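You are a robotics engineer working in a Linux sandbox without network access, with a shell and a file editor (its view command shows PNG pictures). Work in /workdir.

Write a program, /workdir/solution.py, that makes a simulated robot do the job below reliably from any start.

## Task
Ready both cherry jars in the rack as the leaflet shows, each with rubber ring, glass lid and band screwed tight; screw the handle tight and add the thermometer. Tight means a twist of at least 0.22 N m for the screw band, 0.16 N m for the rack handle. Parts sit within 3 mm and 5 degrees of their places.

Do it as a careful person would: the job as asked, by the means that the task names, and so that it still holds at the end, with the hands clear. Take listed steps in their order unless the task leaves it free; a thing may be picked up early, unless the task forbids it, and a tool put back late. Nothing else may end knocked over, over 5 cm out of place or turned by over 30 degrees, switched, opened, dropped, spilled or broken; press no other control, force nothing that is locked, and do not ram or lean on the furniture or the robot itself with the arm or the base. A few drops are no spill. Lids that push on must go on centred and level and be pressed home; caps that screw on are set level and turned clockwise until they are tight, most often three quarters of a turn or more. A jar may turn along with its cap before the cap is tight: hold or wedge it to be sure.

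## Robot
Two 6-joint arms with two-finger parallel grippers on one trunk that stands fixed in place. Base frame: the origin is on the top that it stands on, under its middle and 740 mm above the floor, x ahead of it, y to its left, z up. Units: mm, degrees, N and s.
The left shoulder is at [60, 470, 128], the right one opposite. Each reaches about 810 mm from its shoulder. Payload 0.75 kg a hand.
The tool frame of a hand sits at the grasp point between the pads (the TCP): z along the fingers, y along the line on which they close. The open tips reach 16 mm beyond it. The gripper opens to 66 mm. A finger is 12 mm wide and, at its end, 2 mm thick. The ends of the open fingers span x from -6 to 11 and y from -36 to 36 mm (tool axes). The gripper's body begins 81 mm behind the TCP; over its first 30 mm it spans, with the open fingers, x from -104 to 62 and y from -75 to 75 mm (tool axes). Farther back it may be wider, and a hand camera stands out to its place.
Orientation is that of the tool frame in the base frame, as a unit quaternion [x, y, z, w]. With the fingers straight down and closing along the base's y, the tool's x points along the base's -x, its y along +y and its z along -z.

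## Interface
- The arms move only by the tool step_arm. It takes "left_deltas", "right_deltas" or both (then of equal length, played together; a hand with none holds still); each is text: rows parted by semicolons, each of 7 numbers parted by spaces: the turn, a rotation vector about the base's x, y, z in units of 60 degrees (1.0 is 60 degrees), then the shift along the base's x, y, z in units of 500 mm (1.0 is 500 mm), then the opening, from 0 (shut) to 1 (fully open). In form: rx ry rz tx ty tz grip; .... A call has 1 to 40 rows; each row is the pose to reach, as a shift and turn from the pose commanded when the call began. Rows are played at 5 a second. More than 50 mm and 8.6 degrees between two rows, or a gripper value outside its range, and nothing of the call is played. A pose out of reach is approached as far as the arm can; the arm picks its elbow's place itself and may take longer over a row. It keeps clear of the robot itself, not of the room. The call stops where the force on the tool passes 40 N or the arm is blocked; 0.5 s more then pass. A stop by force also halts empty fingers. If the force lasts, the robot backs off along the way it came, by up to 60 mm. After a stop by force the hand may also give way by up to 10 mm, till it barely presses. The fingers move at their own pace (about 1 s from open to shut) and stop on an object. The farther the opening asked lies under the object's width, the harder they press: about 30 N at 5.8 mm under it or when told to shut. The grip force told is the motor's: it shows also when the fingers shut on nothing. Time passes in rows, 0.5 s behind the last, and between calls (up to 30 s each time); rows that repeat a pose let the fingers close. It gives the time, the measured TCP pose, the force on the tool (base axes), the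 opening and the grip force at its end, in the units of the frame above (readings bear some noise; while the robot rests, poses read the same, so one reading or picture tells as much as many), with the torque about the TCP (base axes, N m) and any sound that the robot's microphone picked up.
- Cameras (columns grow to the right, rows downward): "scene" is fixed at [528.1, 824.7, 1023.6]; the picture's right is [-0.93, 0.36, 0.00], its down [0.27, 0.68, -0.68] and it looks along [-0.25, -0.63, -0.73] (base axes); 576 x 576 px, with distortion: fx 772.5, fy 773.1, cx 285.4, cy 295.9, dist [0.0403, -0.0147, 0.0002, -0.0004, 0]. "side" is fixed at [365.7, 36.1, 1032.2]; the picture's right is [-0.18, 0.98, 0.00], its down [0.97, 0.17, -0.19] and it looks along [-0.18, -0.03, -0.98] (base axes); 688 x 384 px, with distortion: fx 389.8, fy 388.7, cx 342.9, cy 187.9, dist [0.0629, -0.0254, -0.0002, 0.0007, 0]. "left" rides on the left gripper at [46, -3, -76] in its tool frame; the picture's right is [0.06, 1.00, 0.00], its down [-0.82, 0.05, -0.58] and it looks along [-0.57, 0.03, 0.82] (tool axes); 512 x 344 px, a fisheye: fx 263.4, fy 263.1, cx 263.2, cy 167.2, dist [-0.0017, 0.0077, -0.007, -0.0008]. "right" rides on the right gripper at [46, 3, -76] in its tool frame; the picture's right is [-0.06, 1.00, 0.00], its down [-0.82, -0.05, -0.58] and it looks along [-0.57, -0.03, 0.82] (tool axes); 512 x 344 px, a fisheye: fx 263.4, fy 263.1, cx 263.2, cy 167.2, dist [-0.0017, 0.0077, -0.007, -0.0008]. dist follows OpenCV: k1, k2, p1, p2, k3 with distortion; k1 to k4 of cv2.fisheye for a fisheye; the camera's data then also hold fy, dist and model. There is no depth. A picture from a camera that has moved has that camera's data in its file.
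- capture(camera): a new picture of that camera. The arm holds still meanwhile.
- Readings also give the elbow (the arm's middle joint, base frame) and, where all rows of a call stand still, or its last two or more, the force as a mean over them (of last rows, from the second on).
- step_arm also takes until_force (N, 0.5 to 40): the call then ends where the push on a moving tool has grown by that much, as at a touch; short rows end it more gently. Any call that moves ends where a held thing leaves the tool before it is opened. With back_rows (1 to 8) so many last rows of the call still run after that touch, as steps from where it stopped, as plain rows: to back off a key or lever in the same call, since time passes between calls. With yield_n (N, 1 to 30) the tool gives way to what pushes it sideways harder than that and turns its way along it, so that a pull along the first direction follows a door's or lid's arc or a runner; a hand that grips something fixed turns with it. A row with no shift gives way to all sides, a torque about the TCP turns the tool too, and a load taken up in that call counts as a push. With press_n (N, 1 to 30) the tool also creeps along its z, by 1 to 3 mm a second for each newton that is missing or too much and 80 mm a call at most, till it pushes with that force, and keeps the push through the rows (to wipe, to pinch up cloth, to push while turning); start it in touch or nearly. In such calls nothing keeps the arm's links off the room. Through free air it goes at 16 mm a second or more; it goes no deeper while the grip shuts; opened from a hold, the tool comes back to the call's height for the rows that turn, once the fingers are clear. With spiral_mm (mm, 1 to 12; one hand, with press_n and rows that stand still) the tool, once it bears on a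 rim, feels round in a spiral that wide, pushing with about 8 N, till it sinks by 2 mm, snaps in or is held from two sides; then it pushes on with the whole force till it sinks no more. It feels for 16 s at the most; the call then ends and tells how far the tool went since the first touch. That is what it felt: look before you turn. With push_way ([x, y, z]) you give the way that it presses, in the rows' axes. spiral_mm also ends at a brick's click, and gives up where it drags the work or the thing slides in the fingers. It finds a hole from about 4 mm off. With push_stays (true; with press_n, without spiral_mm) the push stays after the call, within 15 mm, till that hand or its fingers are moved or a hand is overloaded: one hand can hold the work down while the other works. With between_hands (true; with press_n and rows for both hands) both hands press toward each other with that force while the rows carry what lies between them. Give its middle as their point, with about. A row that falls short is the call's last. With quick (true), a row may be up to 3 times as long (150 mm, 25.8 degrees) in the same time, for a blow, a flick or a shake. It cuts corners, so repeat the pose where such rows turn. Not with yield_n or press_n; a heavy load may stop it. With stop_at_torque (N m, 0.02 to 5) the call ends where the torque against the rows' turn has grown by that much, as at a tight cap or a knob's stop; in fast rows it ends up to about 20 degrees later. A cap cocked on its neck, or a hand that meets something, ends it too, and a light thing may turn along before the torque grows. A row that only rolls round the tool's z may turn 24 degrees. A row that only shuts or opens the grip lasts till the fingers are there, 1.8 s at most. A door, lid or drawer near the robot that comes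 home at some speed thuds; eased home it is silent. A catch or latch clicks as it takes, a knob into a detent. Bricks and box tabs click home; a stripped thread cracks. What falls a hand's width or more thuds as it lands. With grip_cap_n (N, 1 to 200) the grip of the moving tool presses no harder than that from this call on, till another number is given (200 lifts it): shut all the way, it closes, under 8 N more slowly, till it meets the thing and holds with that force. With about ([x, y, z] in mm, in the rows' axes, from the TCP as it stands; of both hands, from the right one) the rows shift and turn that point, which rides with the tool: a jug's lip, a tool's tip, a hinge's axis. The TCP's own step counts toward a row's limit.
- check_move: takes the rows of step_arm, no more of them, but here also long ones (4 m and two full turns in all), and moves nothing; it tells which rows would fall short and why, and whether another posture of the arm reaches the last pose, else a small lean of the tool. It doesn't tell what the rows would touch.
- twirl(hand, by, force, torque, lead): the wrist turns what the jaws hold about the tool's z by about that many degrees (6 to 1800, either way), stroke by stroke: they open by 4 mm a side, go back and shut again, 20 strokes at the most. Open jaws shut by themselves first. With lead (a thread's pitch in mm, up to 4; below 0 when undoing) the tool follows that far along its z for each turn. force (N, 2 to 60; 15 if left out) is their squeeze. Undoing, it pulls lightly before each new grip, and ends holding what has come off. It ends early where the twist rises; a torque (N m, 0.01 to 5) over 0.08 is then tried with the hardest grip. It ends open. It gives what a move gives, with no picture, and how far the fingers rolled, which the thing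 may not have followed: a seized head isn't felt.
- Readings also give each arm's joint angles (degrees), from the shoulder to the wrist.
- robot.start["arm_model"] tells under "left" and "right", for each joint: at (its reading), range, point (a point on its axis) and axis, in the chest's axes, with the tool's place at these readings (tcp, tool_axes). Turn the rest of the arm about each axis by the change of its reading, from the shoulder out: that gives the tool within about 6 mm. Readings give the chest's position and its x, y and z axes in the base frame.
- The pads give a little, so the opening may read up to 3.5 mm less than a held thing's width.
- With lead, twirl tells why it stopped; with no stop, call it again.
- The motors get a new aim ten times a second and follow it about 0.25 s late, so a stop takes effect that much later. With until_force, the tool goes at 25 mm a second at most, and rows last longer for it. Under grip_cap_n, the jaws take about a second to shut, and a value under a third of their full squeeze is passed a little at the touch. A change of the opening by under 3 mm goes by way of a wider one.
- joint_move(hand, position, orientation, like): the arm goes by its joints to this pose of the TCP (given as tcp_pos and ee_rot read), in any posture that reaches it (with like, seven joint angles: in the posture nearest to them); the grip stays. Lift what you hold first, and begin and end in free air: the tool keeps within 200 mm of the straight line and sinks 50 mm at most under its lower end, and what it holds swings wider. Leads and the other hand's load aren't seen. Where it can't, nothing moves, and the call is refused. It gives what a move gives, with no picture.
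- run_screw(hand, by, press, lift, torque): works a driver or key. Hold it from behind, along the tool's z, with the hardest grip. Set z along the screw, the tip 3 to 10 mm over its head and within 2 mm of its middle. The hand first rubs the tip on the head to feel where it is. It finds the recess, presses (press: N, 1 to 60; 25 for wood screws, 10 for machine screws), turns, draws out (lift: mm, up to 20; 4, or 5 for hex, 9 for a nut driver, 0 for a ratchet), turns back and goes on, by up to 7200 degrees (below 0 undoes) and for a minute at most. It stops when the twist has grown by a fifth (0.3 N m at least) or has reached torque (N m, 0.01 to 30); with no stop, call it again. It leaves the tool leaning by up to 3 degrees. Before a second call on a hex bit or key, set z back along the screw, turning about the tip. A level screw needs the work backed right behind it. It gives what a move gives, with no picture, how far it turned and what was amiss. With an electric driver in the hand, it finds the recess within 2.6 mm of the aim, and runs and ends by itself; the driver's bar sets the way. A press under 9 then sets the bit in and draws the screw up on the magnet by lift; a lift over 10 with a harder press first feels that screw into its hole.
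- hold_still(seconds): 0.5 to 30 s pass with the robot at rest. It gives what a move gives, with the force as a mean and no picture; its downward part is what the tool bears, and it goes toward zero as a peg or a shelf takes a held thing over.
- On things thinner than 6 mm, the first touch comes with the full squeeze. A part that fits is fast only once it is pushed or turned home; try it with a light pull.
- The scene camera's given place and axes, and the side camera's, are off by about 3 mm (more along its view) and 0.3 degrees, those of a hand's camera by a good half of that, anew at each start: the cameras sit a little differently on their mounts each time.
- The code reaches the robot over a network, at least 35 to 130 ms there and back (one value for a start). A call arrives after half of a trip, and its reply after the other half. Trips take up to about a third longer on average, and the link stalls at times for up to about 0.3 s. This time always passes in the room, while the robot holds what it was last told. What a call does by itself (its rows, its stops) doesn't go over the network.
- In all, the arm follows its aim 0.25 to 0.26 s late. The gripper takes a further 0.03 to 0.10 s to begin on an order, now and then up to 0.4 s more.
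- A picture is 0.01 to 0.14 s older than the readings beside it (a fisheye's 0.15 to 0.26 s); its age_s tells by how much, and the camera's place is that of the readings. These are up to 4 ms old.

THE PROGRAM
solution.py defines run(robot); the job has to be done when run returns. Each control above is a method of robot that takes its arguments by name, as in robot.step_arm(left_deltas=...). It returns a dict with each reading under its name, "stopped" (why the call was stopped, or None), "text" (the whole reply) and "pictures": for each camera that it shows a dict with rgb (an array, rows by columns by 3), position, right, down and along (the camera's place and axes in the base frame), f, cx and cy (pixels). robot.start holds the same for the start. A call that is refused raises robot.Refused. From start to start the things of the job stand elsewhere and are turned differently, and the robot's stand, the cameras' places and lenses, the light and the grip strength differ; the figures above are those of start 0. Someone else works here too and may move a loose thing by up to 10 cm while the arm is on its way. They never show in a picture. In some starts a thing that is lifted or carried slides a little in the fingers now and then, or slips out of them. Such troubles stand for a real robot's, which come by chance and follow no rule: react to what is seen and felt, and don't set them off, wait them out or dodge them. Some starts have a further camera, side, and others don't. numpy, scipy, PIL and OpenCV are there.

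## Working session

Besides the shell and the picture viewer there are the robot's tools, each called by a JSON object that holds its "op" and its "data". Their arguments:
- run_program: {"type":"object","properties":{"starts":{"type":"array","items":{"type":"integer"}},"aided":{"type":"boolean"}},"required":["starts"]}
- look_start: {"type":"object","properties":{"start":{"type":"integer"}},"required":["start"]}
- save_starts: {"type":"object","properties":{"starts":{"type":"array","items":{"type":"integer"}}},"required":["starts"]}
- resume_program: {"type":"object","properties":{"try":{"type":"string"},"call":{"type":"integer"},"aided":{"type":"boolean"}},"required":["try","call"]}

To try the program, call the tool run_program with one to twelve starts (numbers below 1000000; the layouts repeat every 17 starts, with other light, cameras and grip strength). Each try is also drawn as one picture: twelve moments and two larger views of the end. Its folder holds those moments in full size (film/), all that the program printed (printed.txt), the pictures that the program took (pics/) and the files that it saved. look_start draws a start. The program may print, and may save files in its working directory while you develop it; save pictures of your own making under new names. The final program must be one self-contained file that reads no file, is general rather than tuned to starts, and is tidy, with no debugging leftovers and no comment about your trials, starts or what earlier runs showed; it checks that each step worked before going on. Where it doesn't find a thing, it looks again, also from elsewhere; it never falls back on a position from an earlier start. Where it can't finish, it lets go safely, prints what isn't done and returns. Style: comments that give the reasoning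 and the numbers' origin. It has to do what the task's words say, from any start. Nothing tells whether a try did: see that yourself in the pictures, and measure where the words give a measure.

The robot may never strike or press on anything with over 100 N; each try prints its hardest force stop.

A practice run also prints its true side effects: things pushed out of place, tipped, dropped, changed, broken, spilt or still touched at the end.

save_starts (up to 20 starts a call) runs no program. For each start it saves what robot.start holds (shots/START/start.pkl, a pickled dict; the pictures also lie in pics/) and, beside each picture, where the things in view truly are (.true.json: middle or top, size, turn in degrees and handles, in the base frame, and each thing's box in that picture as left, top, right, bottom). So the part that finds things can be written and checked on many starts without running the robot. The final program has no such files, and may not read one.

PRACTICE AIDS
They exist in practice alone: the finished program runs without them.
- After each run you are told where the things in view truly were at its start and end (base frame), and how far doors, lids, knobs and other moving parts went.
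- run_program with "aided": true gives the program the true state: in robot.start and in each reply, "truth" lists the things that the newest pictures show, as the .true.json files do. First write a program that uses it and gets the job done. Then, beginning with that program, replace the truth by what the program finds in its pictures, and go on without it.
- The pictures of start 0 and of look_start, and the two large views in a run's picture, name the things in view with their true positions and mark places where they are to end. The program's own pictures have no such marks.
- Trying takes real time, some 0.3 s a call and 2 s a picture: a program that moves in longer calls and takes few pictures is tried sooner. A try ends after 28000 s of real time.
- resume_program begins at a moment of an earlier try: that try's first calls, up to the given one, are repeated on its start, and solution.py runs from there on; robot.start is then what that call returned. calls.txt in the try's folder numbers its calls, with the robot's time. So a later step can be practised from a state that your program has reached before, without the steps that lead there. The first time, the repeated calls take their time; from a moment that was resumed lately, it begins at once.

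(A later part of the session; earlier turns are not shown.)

View /workdir/v/sc0.png

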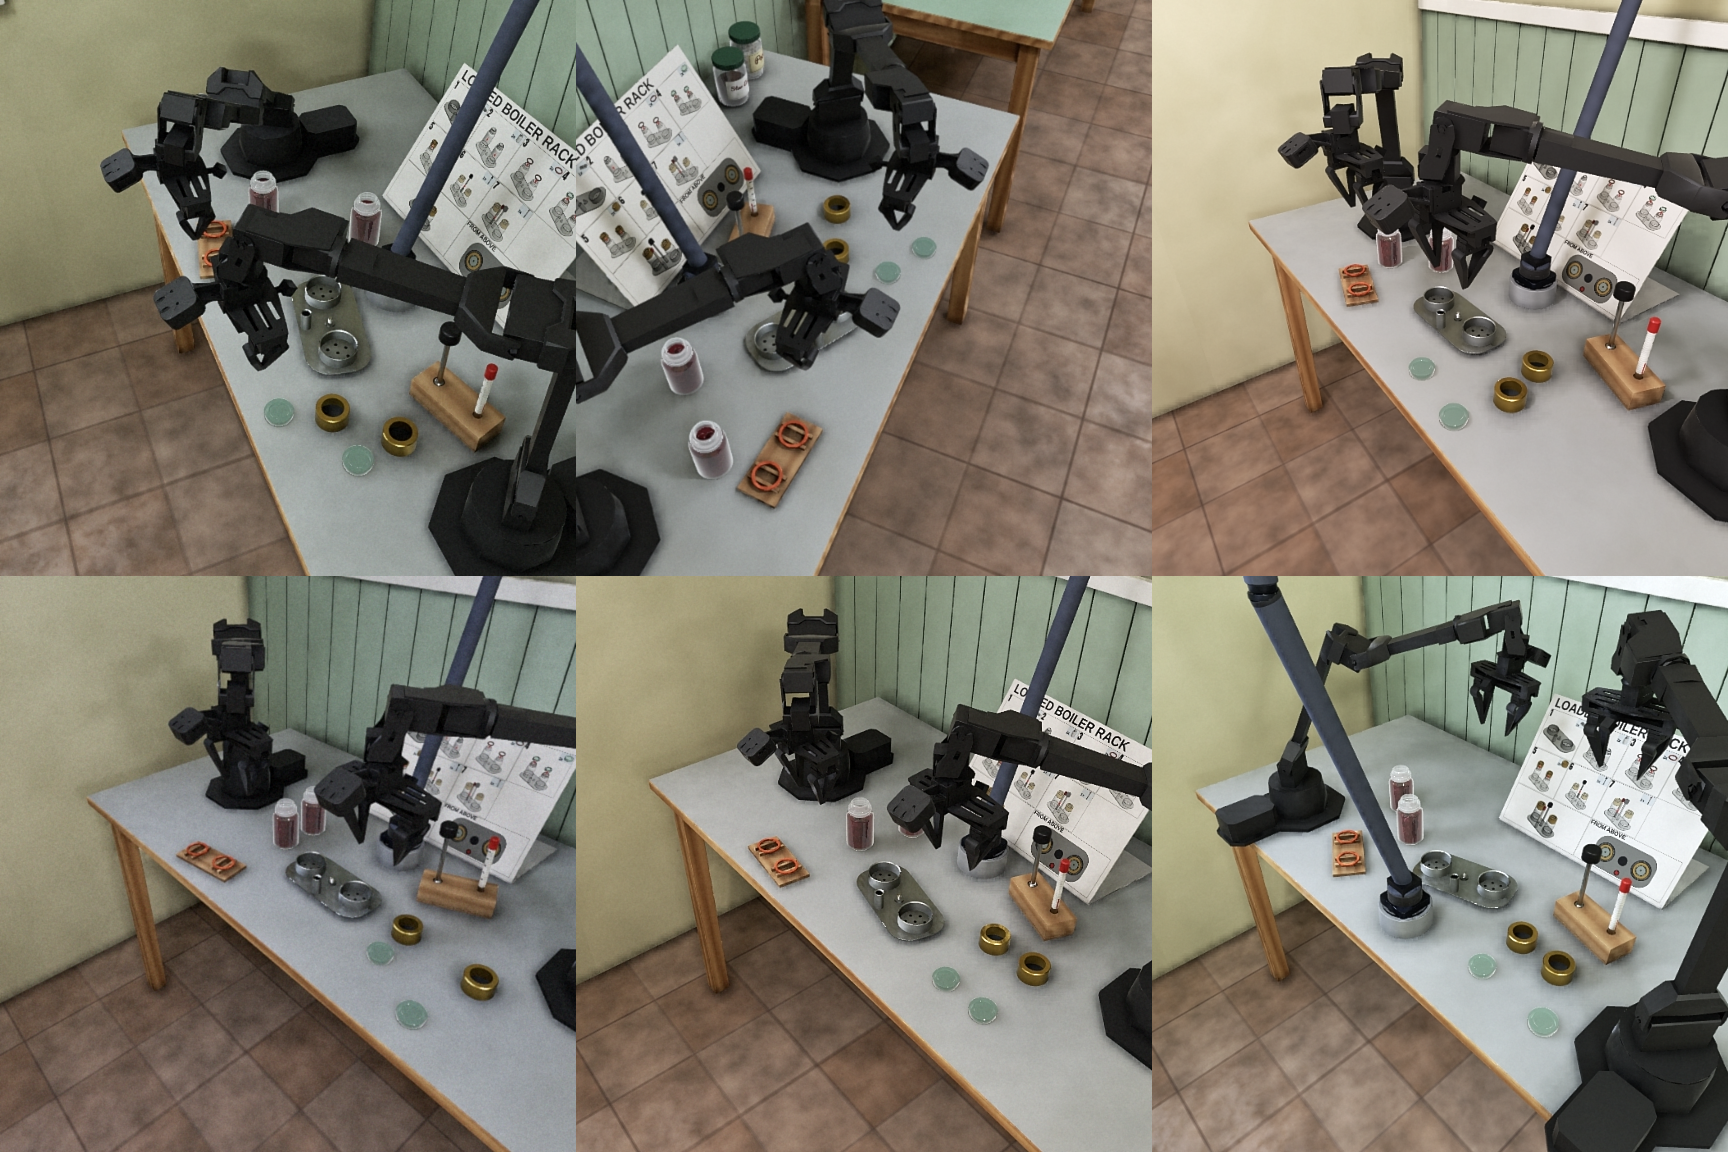

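View /workdir/v/sd0.png

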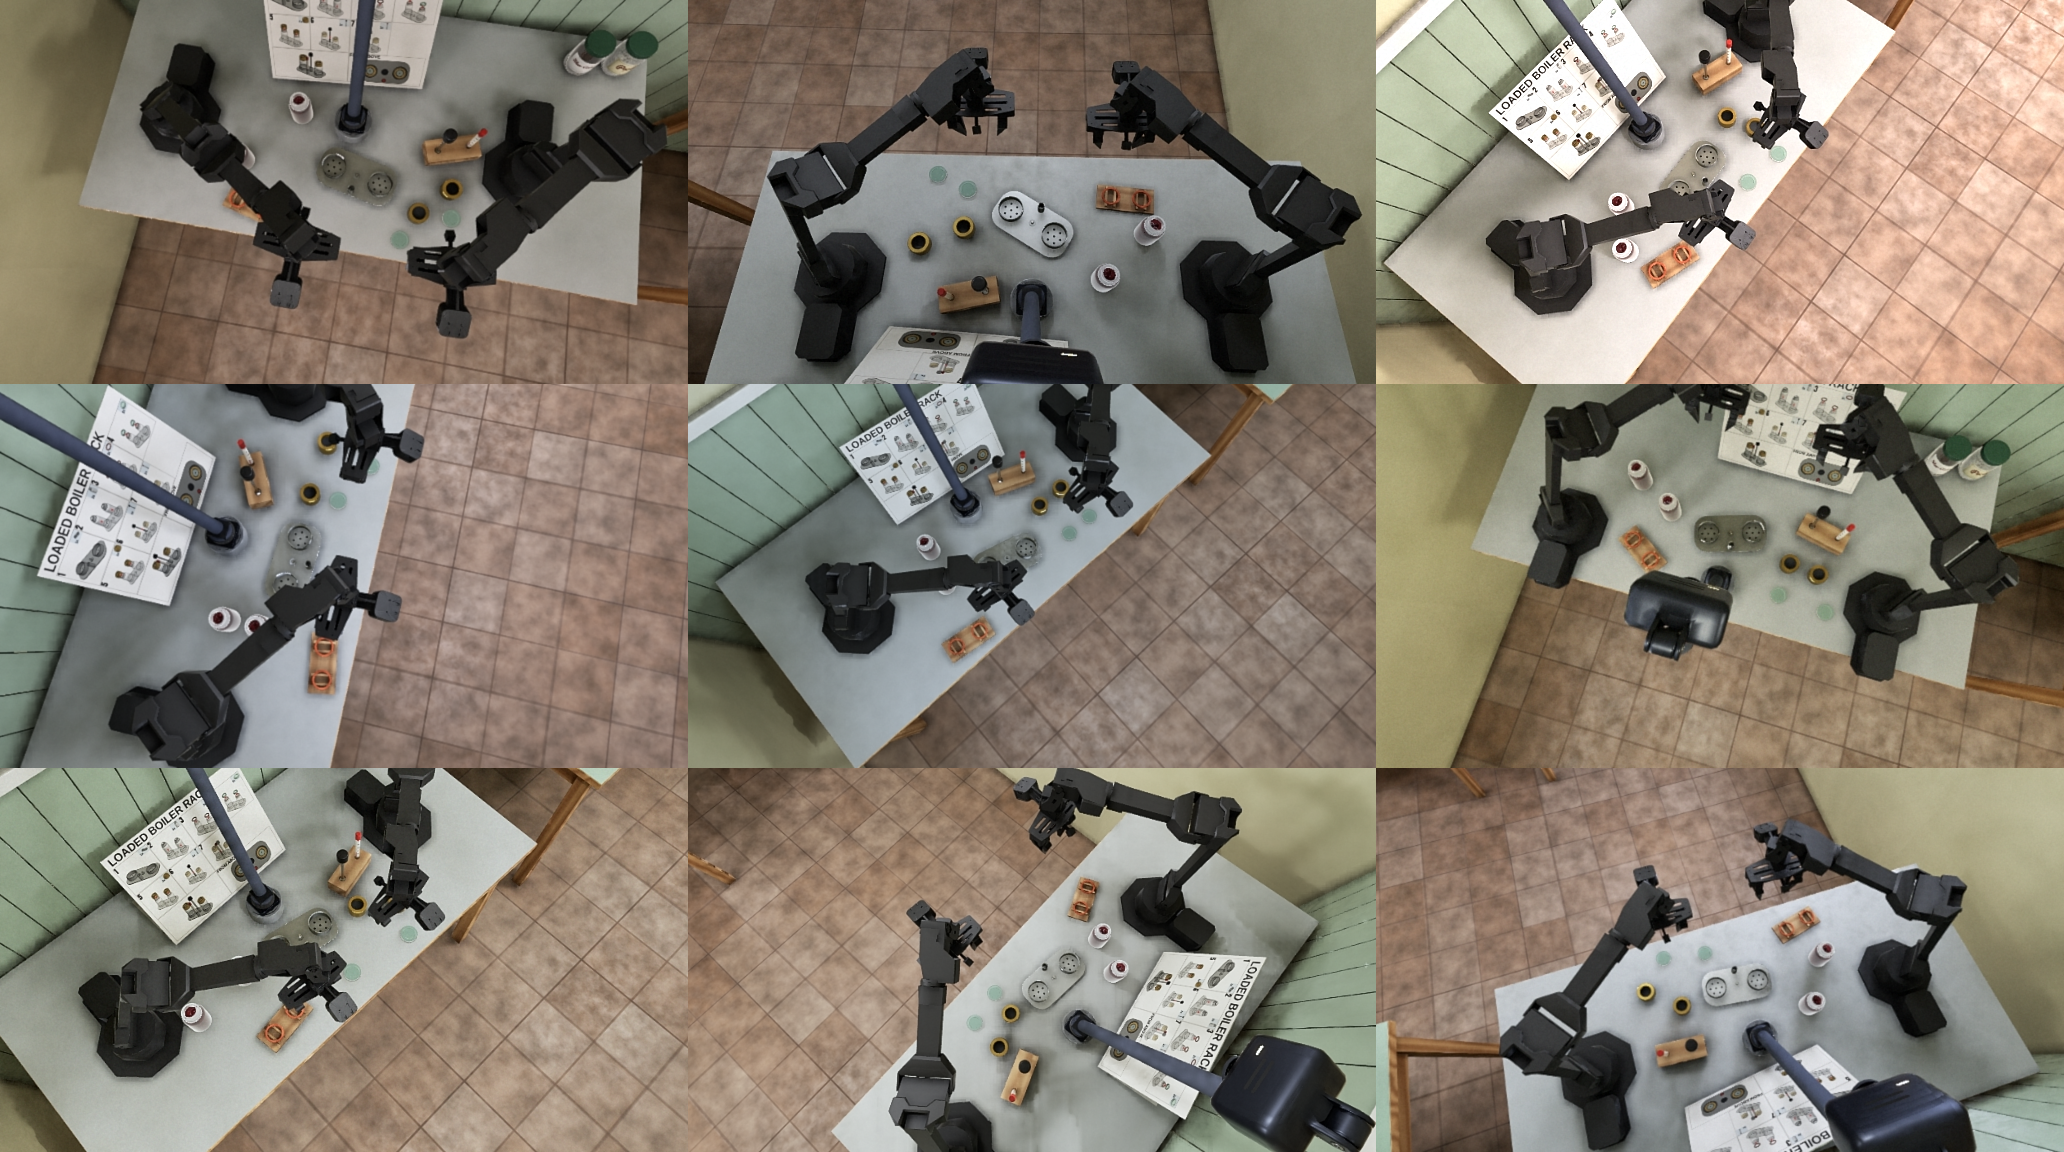

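View /workdir/v/sd1.png

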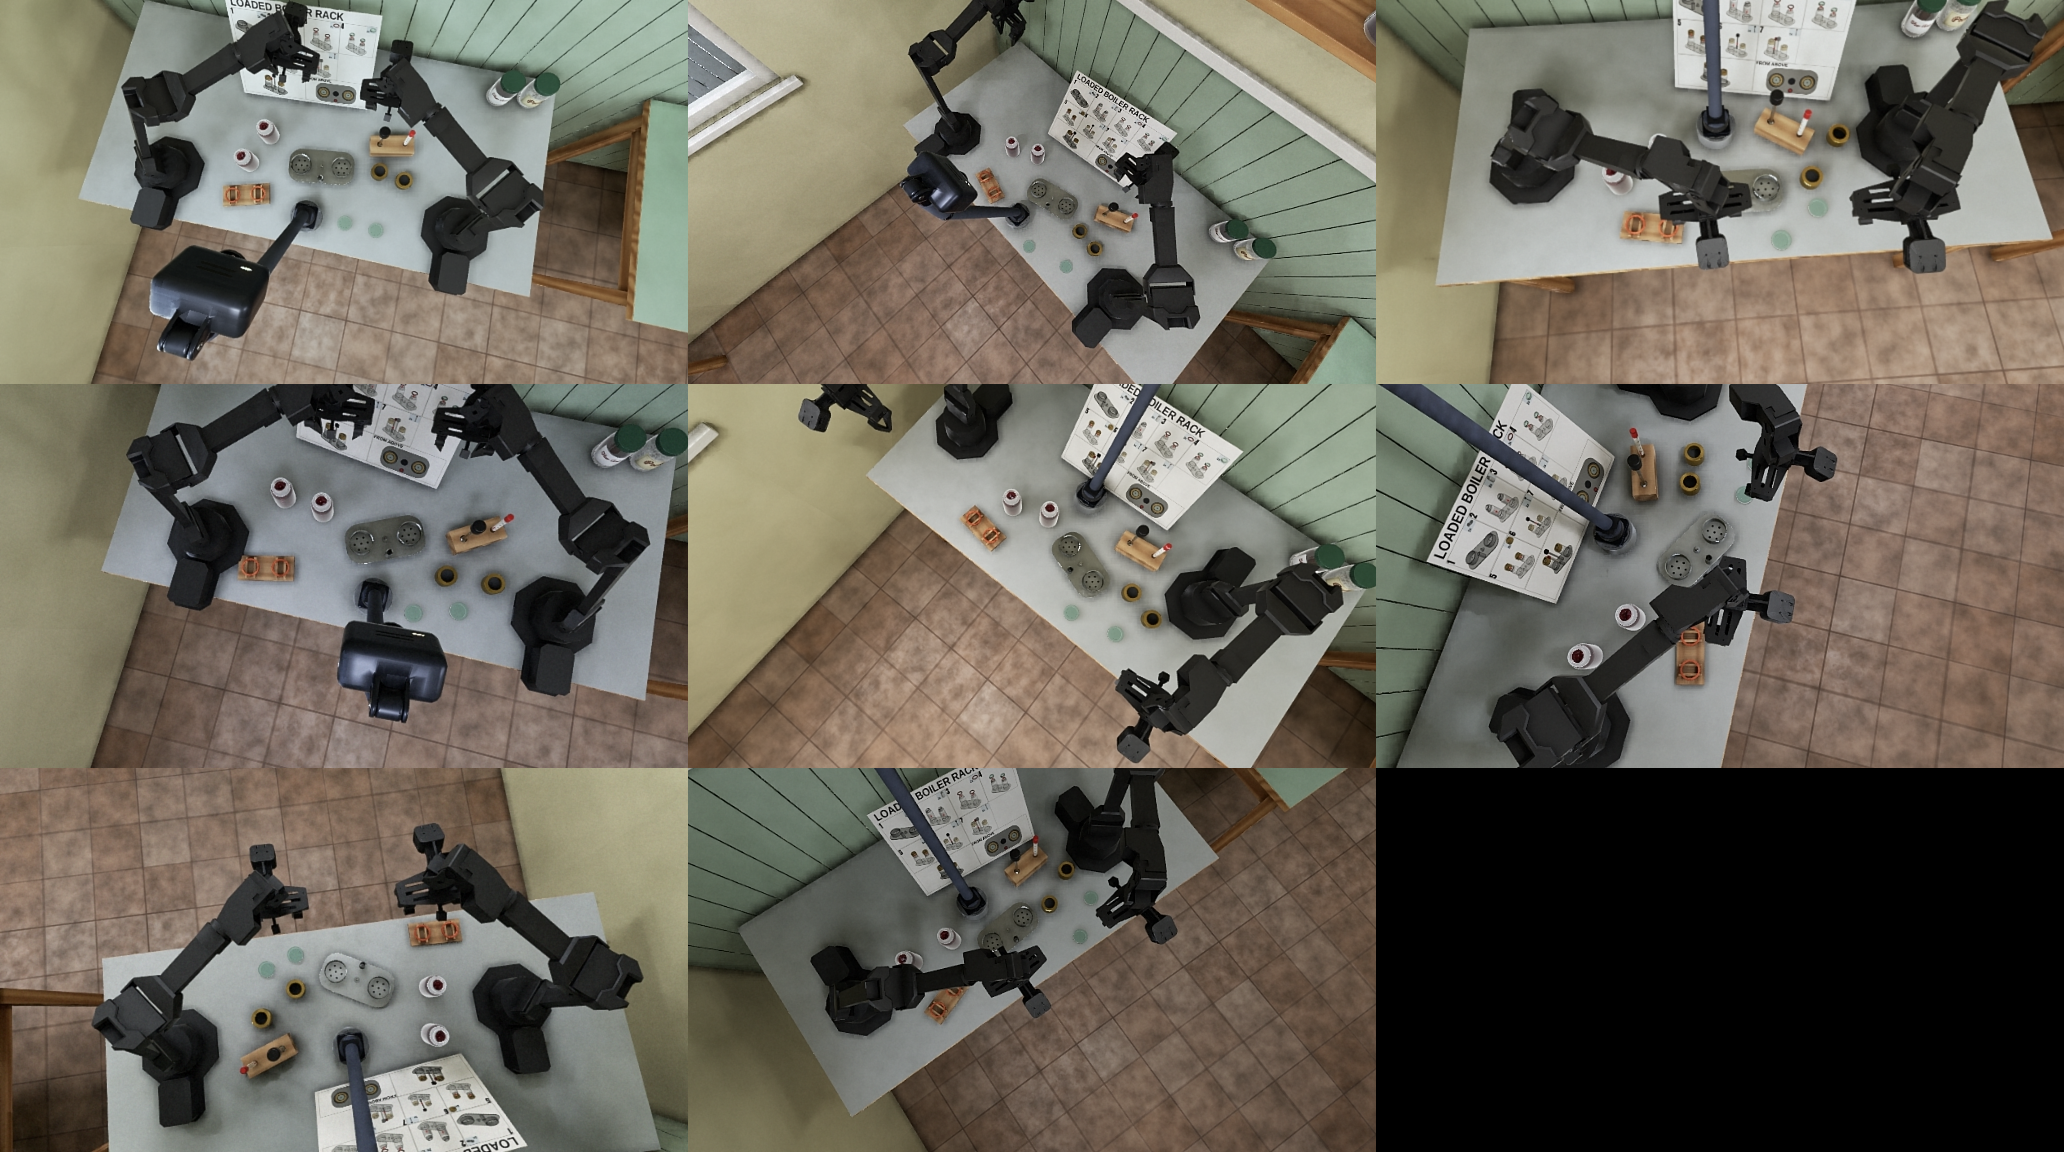

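```bash
cd /workdir; python3 -c "
import json
for s in range(17):
    T={}
    for c in ['scene','side','left','right']:
        for t in json.load(open(f'shots/{s}/pics/000_{c}.true.json'))['things']:
            T[(t['name'],tuple(t['centre']))]=t
    print(s,' '.join(f\"{k[0].split()[-1][:5]}({k[1][0]:.0f},{k[1][1]:.0f}\"+(f\"@{T[k]['yaw']:.0f}\" if k[0] in('boiler rack','ring board','handle holder') else '')+')' for k in sorted(T)), {tuple(t['size']) for t in T.values()} if s<1 else len({tuple(t['size']) for t in T.values()}))
"
```

```text
0 rack(141,35@78) therm(18,310) lid(210,298) lid(289,174) holde(30,271@107) cherr(-9,-143) cherr(149,-274) handl(42,233) board(266,-222@76) ring(256,-261) ring(276,-184) band(136,287) band(214,210) {(54.0, 54.0, 29.0), (16.0, 16.0, 152.0), (32.0, 32.0, 163.0), (216.0, 112.0, 44.0), (58.0, 58.0, 106.0), (150.0, 68.0, 16.0), (140.0, 60.0, 40.0), (48.0, 46.0, 4.0), (48.0, 48.0, 12.0)}
1 rack(197,2@59) therm(3,188) lid(288,178) lid(330,262) holde(12,149@102) cherr(56,-174) cherr(175,-289) handl(20,110) board(270,-243@85) ring(266,-283) ring(274,-203) band(136,285) band(179,177) 9
2 rack(186,-18@91) therm(61,310) lid(324,61) lid(343,183) holde(49,272@72) cherr(92,-213) cherr(181,-301) handl(37,234) board(293,-253@71) ring(280,-291) ring(306,-215) band(158,179) band(242,204) 9
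3 rack(184,-26@88) therm(16,203) lid(260,167) lid(325,283) holde(34,167@117) cherr(61,-210) cherr(148,-209) handl(52,132) board(321,-261@99) ring(314,-221) ring(327,-300) band(184,165) band(195,319) 9
4 rack(213,-14@76) therm(36,211) lid(282,187) lid(282,274) holde(22,173@70) cherr(35,-176) cherr(153,-211) handl(8,136) board(326,-265@83) ring(321,-305) ring(331,-226) band(152,177) band(153,269) 9
5 rack(160,5@-73) therm(217,-295) lid(7,-317) lid(19,-178) holde(226,-256@-103) leafl(474,-104) cherr(176,193) cherr(246,305) handl(235,-217) board(38,240@-124) ring(16,207) ring(60,273) band(105,-271) band(114,-185) 10
6 rack(135,9@80) therm(74,287) lid(308,43) lid(336,235) holde(85,248@105) cherr(115,-174) cherr(132,-336) handl(95,210) board(287,-179@98) ring(282,-140) ring(293,-219) band(178,188) band(247,278) 9
7 rack(152,-67@84) therm(27,258) lid(245,198) lid(261,91) holde(39,220@109) cherr(20,-201) cherr(128,-258) handl(52,183) board(251,-340@112) ring(236,-303) ring(266,-377) band(140,201) band(179,106) 9
8 rack(174,10@83) therm(39,267) lid(303,74) lid(327,205) holde(36,227@85) cherr(45,-177) cherr(177,-265) handl(32,187) board(306,-243@104) ring(296,-204) ring(315,-282) band(161,190) band(236,283) 9
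9 rack(171,-10@-82) therm(293,-259) lid(4,-225) lid(6,-123) holde(285,-220@-78) leafl(478,100) cherr(134,223) cherr(239,180) handl(277,-181) board(29,208@-74) ring(18,247) ring(40,170) band(180,-281) band(192,-198) 10
10 rack(157,-40@-75) therm(289,-305) lid(-48,-117) lid(5,-270) holde(272,-269@-65) leafl(480,-2) cherr(183,234) cherr(239,136) handl(255,-233) ring(-5,144) ring(16,221) band(131,-298) band(139,-212) 9
11 rack(171,46@89) therm(43,208) lid(229,235) lid(303,135) holde(22,175@57) cherr(64,-140) cherr(129,-250) handl(0,141) board(247,-173@80) ring(240,-212) ring(254,-134) band(41,314) band(152,229) 9
12 rack(165,2@-66) therm(247,-266) lid(-14,-115) lid(19,-229) holde(226,-232@-59) leafl(463,88) cherr(203,184) cherr(217,296) handl(206,-198) board(14,296@-78) ring(6,335) ring(23,257) band(102,-178) band(109,-302) 10
13 rack(190,110@71) therm(39,268) lid(296,322) lid(328,181) cherr(135,-62) cherr(176,-176) handl(50,189) board(291,-207@82) ring(286,-246) ring(296,-167) band(166,285) band(194,377) 8
14 rack(211,12@60) therm(13,220) lid(298,190) lid(309,285) holde(26,182@109) cherr(27,-309) cherr(102,-197) handl(38,144) board(261,-244@104) ring(251,-205) ring(271,-283) band(140,268) band(150,183) 9
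15 rack(179,-45@61) therm(-7,261) lid(245,210) lid(276,123) holde(6,223@109) cherr(-1,-230) cherr(130,-248) handl(19,186) board(287,-292@88) ring(285,-332) ring(288,-252) band(108,236) band(176,133) 9
16 rack(137,45@95) therm(-12,260) lid(207,337) lid(293,229) holde(-7,220@96) cherr(49,-268) cherr(60,-127) handl(-3,180) board(211,-246@109) ring(198,-209) ring(224,-284) band(83,322) band(145,208) 9
```

{"op": "look_start", "data": {"start": 12}}

```text
t: 0.0
left_tcp_pos: [309.5, 172.8, 275.9]
left_ee_rot: [0.001, 1.0, 0.005, -0.004]
left_contact_force: [0.2, -0.2, 0.1]
left_wrist_torque: [0.01, 0.03, 0.01]
left_opening: 66.0
left_finger_force: 0.0
left_joint angles: [50.0, 7.1, 0.0, 71.9, 0.0, 101.7, 49.9]
left_elbow: [122.1, 396.0, 418.1]
right_tcp_pos: [339.2, -103.2, 252.7]
right_ee_rot: [0.001, 1.0, -0.005, -0.003]
right_contact_force: [0.0, -0.3, -0.1]
right_wrist_torque: [-0.02, 0.02, -0.03]
right_opening: 66.0
right_finger_force: 0.0
right_joint angles: [52.7, 23.1, 0.0, 53.1, 0.0, 104.6, 52.7]
right_elbow: [164.2, -333.1, 381.0]
chest position: [0.0, -0.1, 128.0]
chest axes: [[1.0, 0.0, 0.0], [0.0, 1.0, 0.0], [0.0, 0.0, 1.0]]
pictures: runs/002_start12/pics/000_scene.png, runs/002_start12/pics/000_right.png, runs/002_start12/pics/000_left.png, runs/002_start12/pics/000_side.png
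```

```bash
cd /workdir; cat shots/12/pics/000_scene.true.json; python3 -c "
import pickle,cv2,numpy as np,json
ims=[]
for s in range(6,17):
    d=pickle.load(open(f'shots/{s}/start.pkl','rb'))
    ims.append(d['pictures']['scene']['rgb'])
def grid(l,n):
    while len(l)%n: l.append(l[0]*0)
    return np.vstack([np.hstack(l[i:i+n]) for i in range(0,len(l),n)])[:,:,::-1]
cv2.imwrite('v/sc1.png',grid(ims,4))
"
```

```text
{"time_s": 0.0, "things": [{"name": "boiler rack", "centre": [165.0, 2.0, 22.0], "size": [216.0, 112.0, 44.0], "yaw": -66.0, "tilt": 0, "foot_top_z": [0.0, 44.0], "box": [306, 297, 414, 351]}, {"name": "open jar of cherries", "centre": [203.0, 184.0, 53.0], "size": [58.0, 58.0, 106.0], "yaw": -81.0, "tilt": 0, "foot_top_z": [0.0, 106.0], "box": [298, 235, 325, 287]}, {"name": "rubber ring", "centre": [6.0, 335.0, 18.0], "size": [48.0, 46.0, 4.0], "yaw": -78.0, "tilt": 0, "foot_top_z": [16.0, 20.0], "box": [186, 270, 209, 283]}, {"name": "glass lid", "centre": [-14.0, -115.0, 6.0], "size": [48.0, 48.0, 12.0], "yaw": -72.0, "tilt": 0, "foot_top_z": [0.0, 13.0], "box": [319, 383, 346, 406]}, {"name": "open jar of cherries", "centre": [217.0, 296.0, 53.0], "size": [58.0, 58.0, 106.0], "yaw": -83.0, "tilt": 0, "foot_top_z": [0.0, 106.0], "box": [272, 213, 297, 262]}, {"name": "rubber ring", "centre": [23.0, 257.0, 18.0], "size": [48.0, 46.0, 4.0], "yaw": -78.0, "tilt": 0, "foot_top_z": [16.0, 20.0], "box": [214, 282, 236, 297]}, {"name": "glass lid", "centre": [19.0, -229.0, 6.0], "size": [48.0, 48.0, 12.0], "yaw": -68.0, "tilt": 0, "foot_top_z": [0.0, 13.0], "box": [379, 410, 407, 435]}, {"name": "bottling thermometer", "centre": [247.0, -266.0, 82.0], "size": [16.0, 16.0, 152.0], "yaw": -59.0, "tilt": 0, "foot_top_z": [6.0, 158.0], "box": [494, 306, 514, 363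]}, {"name": "screw band", "centre": [102.0, -178.0, 14.0], "size": [54.0, 54.0, 29.0], "yaw": -102.0, "tilt": 0, "foot_top_z": [0.0, 29.0], "box": [389, 366, 421, 398]}, {"name": "screw band", "centre": [109.0, -302.0, 14.0], "size": [54.0, 54.0, 29.0], "yaw": -83.0, "tilt": 0, "foot_top_z": [0.0, 29.0], "box": [444, 401, 480, 436]}, {"name": "rack handle", "centre": [206.0, -198.0, 88.0], "size": [32.0, 32.0, 163.0], "yaw": -59.0, "tilt": 0, "foot_top_z": [6.0, 169.0], "box": [448, 289, 471, 355]}, {"name": "leaflet", "centre": [463.0, 88.0, 133.0], "size": [420.0, 193.0, 265.0], "yaw": -98.0, "tilt": 0, "foot_top_z": [0.0, 265.0], "box": [337, 113, 524, 316]}, {"name": "handle holder", "centre": [226.0, -232.0, 20.0], "size": [140.0, 60.0, 40.0], "yaw": -59.0, "tilt": 0, "foot_top_z": [0.0, 40.0], "box": [430, 339, 516, 392]}, {"name": "ring board", "centre": [14.0, 296.0, 8.0], "size": [150.0, 68.0, 16.0], "yaw": -78.0, "tilt": 0, "foot_top_z": [0.0, 16.0], "box": [176, 272, 249, 309]}]}
```

View /workdir/v/sc1.png

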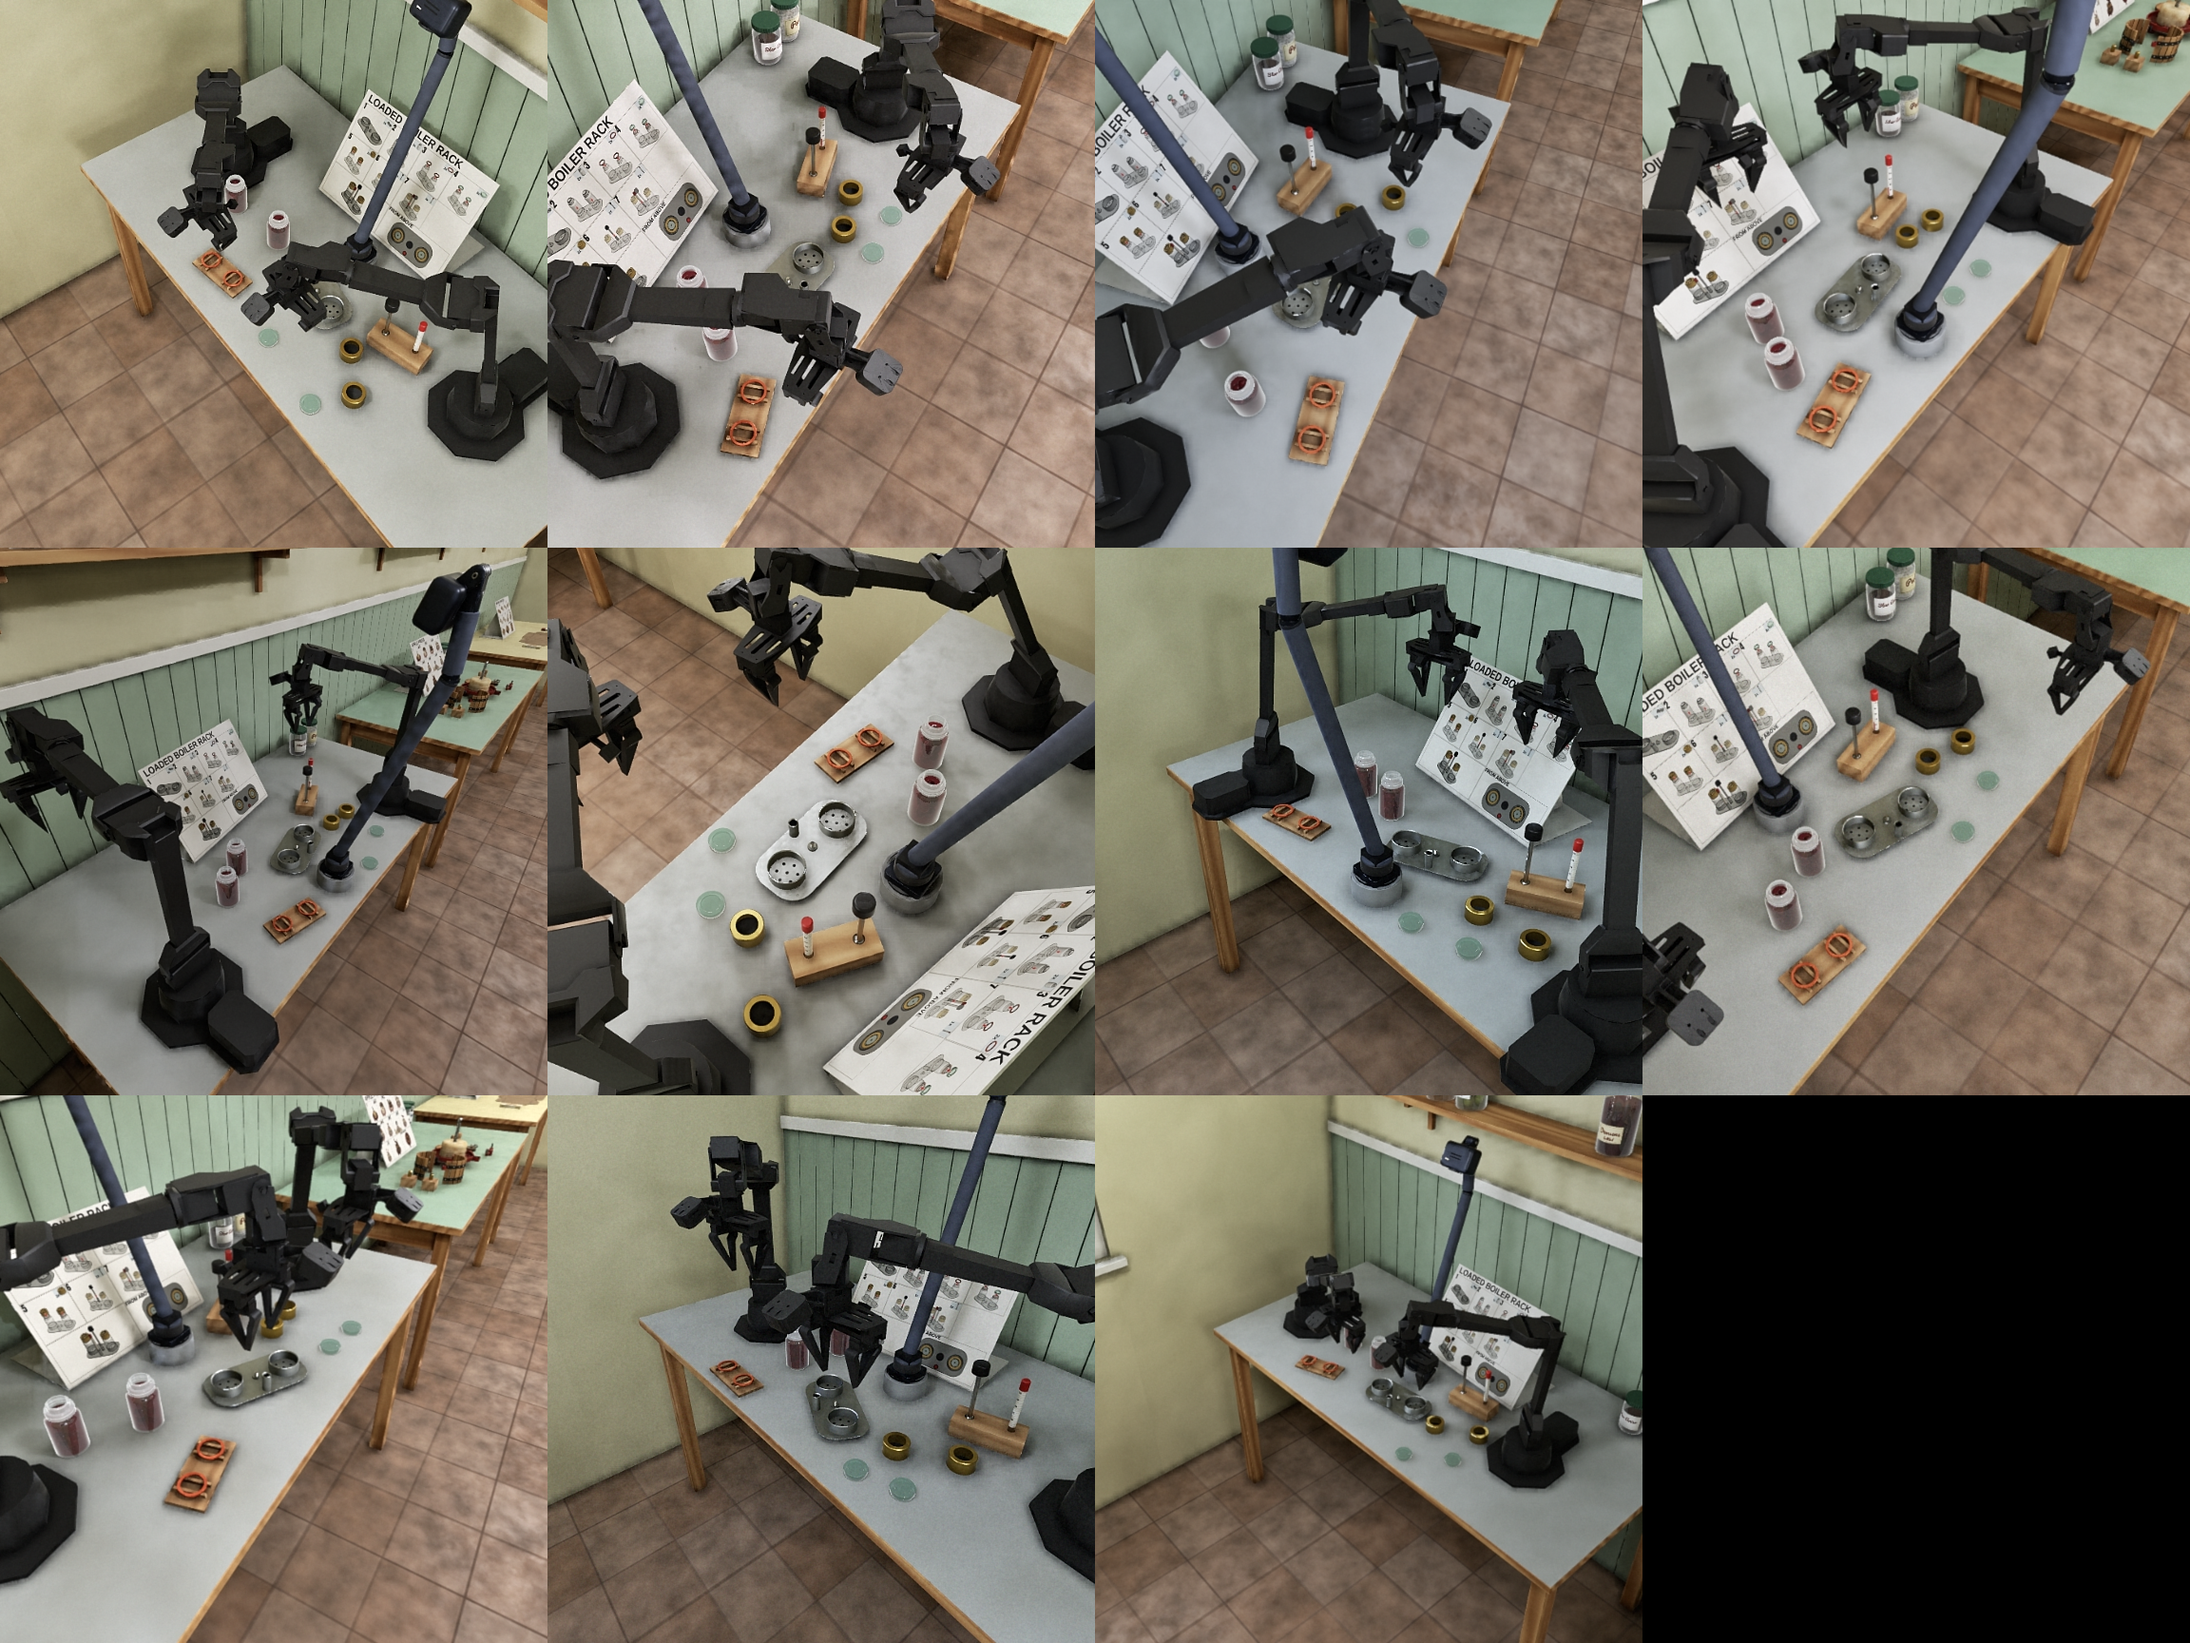

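```bash
cd /workdir; python3 -c "
import pickle,cv2,numpy as np,json
ims=[]
for s in [5,9,12,10]:
    d=pickle.load(open(f'shots/{s}/start.pkl','rb'))
    for c in ['left','right']: ims.append(cv2.resize(d['pictures'][c]['rgb'],None,fx=1.5,fy=1.5,interpolation=cv2.INTER_CUBIC))
def grid(l,n):
    while len(l)%n: l.append(l[0]*0)
    return np.vstack([np.hstack(l[i:i+n]) for i in range(0,len(l),n)])[:,:,::-1]
cv2.imwrite('v/h.png',grid(ims[:6],2))
"
```

```text
(no output)
```

View /workdir/v/h.png

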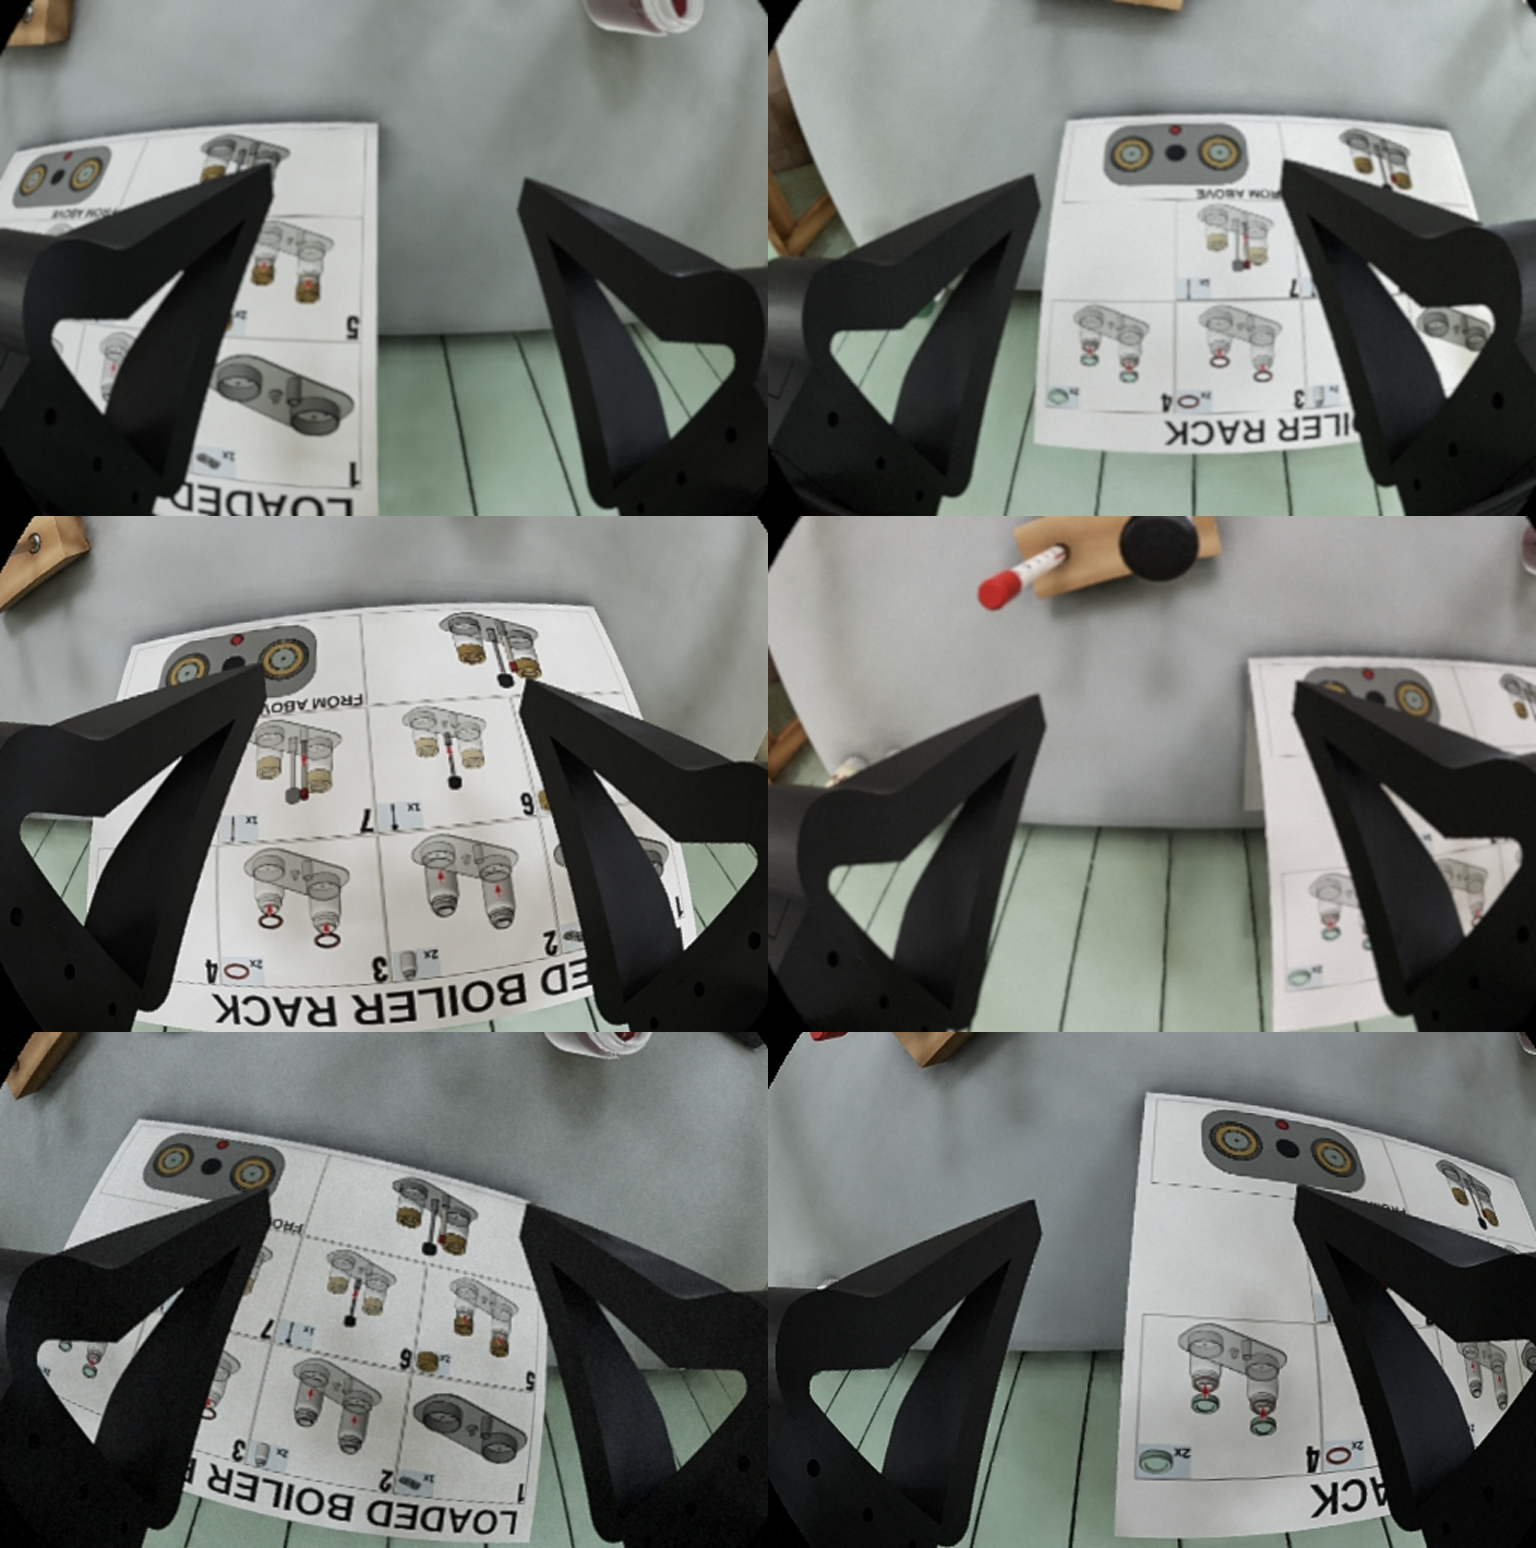

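View /workdir/runs/002_start12/pics/000_scene.png

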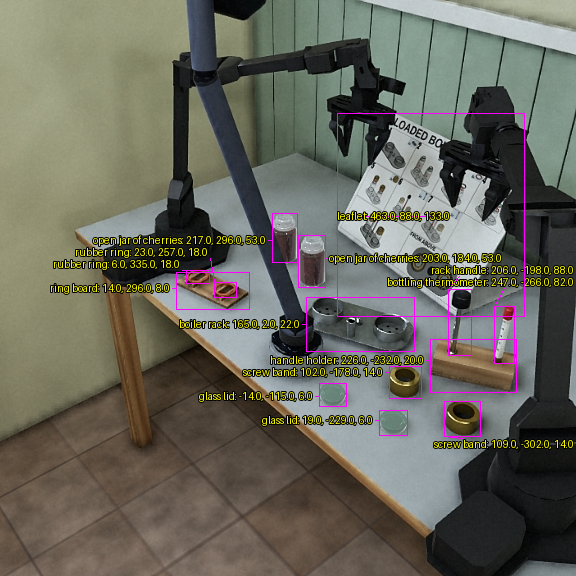

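```bash
mkdir -p /workdir/dev && cd /workdir && cat > dev/base0.py <<'EOF'
import numpy as np, pickle, time, os
from scipy.spatial.transform import Rotation as Rot
LOG=[]
class Bot:
    def __init__(s, robot):
        s.r=robot; s.last=dict(robot.start); s.grip={'left':1.0,'right':1.0}
        LOG.append(('start',{},robot.start))
    def call(s,name,**k):
        o=getattr(s.r,name)(**k)
        LOG.append((name,k,o))
        for a,b in o.items():
            if a.startswith(('left_','right_')) or a=='t': s.last[a]=b
        return o
    def pose(s,h):
        return np.array(s.last[h+'_tcp_pos'],float), Rot.from_quat(s.last[h+'_ee_rot'])
    def move(s,h,p,R,grip=None,step=40,ang=7,hold=0,**k):
        p0,R0=s.pose(h)
        if grip is not None: s.grip[h]=grip
        d=np.array(p,float)-p0; rv=np.degrees((R*R0.inv()).as_rotvec())
        n=int(max(1,np.ceil(np.linalg.norm(d)/step),np.ceil(np.linalg.norm(rv)/ang)))
        fr=[(i+1)/n for i in range(n)]+[1]*hold
        rows=';'.join(' '.join('%.5f'%v for v in [*(rv*f/60),*(d*f/500),s.grip[h]]) for f in fr)
        o=s.call('step_arm',**{h+'_deltas':rows},**k)
        p1,R1=s.pose(h)
        print(h,'to',np.round(p,1),'err',np.round(p1-p,1),np.round(np.degrees((R1*R.inv()).as_rotvec()),1),'F',o[h+'_contact_force'],'T',o[h+'_wrist_torque'],'op',o[h+'_opening'],o[h+'_finger_force'],o['stopped'],'t',o['t'],list(o.get('pictures',{})))
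        return o
    def cap(s,c): return s.call('capture',camera=c)
def down(yaw,pitch=0):
    return Rot.from_euler('z',yaw,degrees=True)*Rot.from_quat([0,1,0,0])*Rot.from_euler('y',pitch,degrees=True)
def dump():
    pickle.dump(LOG,open('log.pkl','wb'))
EOF
cat dev/base0.py > solution.py; cat >> solution.py <<'EOF'
def run(robot):
    b=Bot(robot)
    print(os.getcwd(), dir(robot))
    try:
        o=b.move('right',[250,-250,260],down(90)); print(o['text']); print(o.keys())
        o=b.cap('right'); print(o['text']); print(o.keys())
        b.move('left',[200,200,260],down(-60)); b.cap('left')
        b.move('left',[140,60,200],down(-80)); b.cap('left')
        b.move('left',[140,60,130],down(-80)); b.cap('left')
        b.move('left',[141,35,80],down(-12)); b.cap('left')
        b.move('left',[141,35,80],down(-100)); b.cap('left')
        b.move('left',[155,98,60],down(-12)); b.cap('left')
        b.move('left',[214,210,100],down(-12)); b.cap('left')
        b.move('left',[214,210,60],down(-12)); b.cap('left')
        b.move('left',[289,174,40],down(-12)); b.cap('left')
        b.move('left',[250,200,240],down(-60)); b.cap('left')
        b.move('left',[42,233,220],down(-100)); b.cap('left')
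        b.move('left',[130,290,230],down(-160)); b.cap('left')
        b.move('right',[256,-261,100],down(76-90)); b.cap('right')
        b.move('right',[256,-261,45],down(76-90)); b.cap('right')
        b.move('right',[256,-261,45],down(76)); b.cap('right')
        b.move('right',[256,-261,180],down(76)); b.cap('right')
        b.move('right',[149,-274,180],down(76)); b.cap('right')
        b.move('right',[149,-274,135],down(76)); b.cap('right')
        b.cap('scene'); b.cap('side')
    finally:
        dump()
EOF
```

```text
(no output)
```

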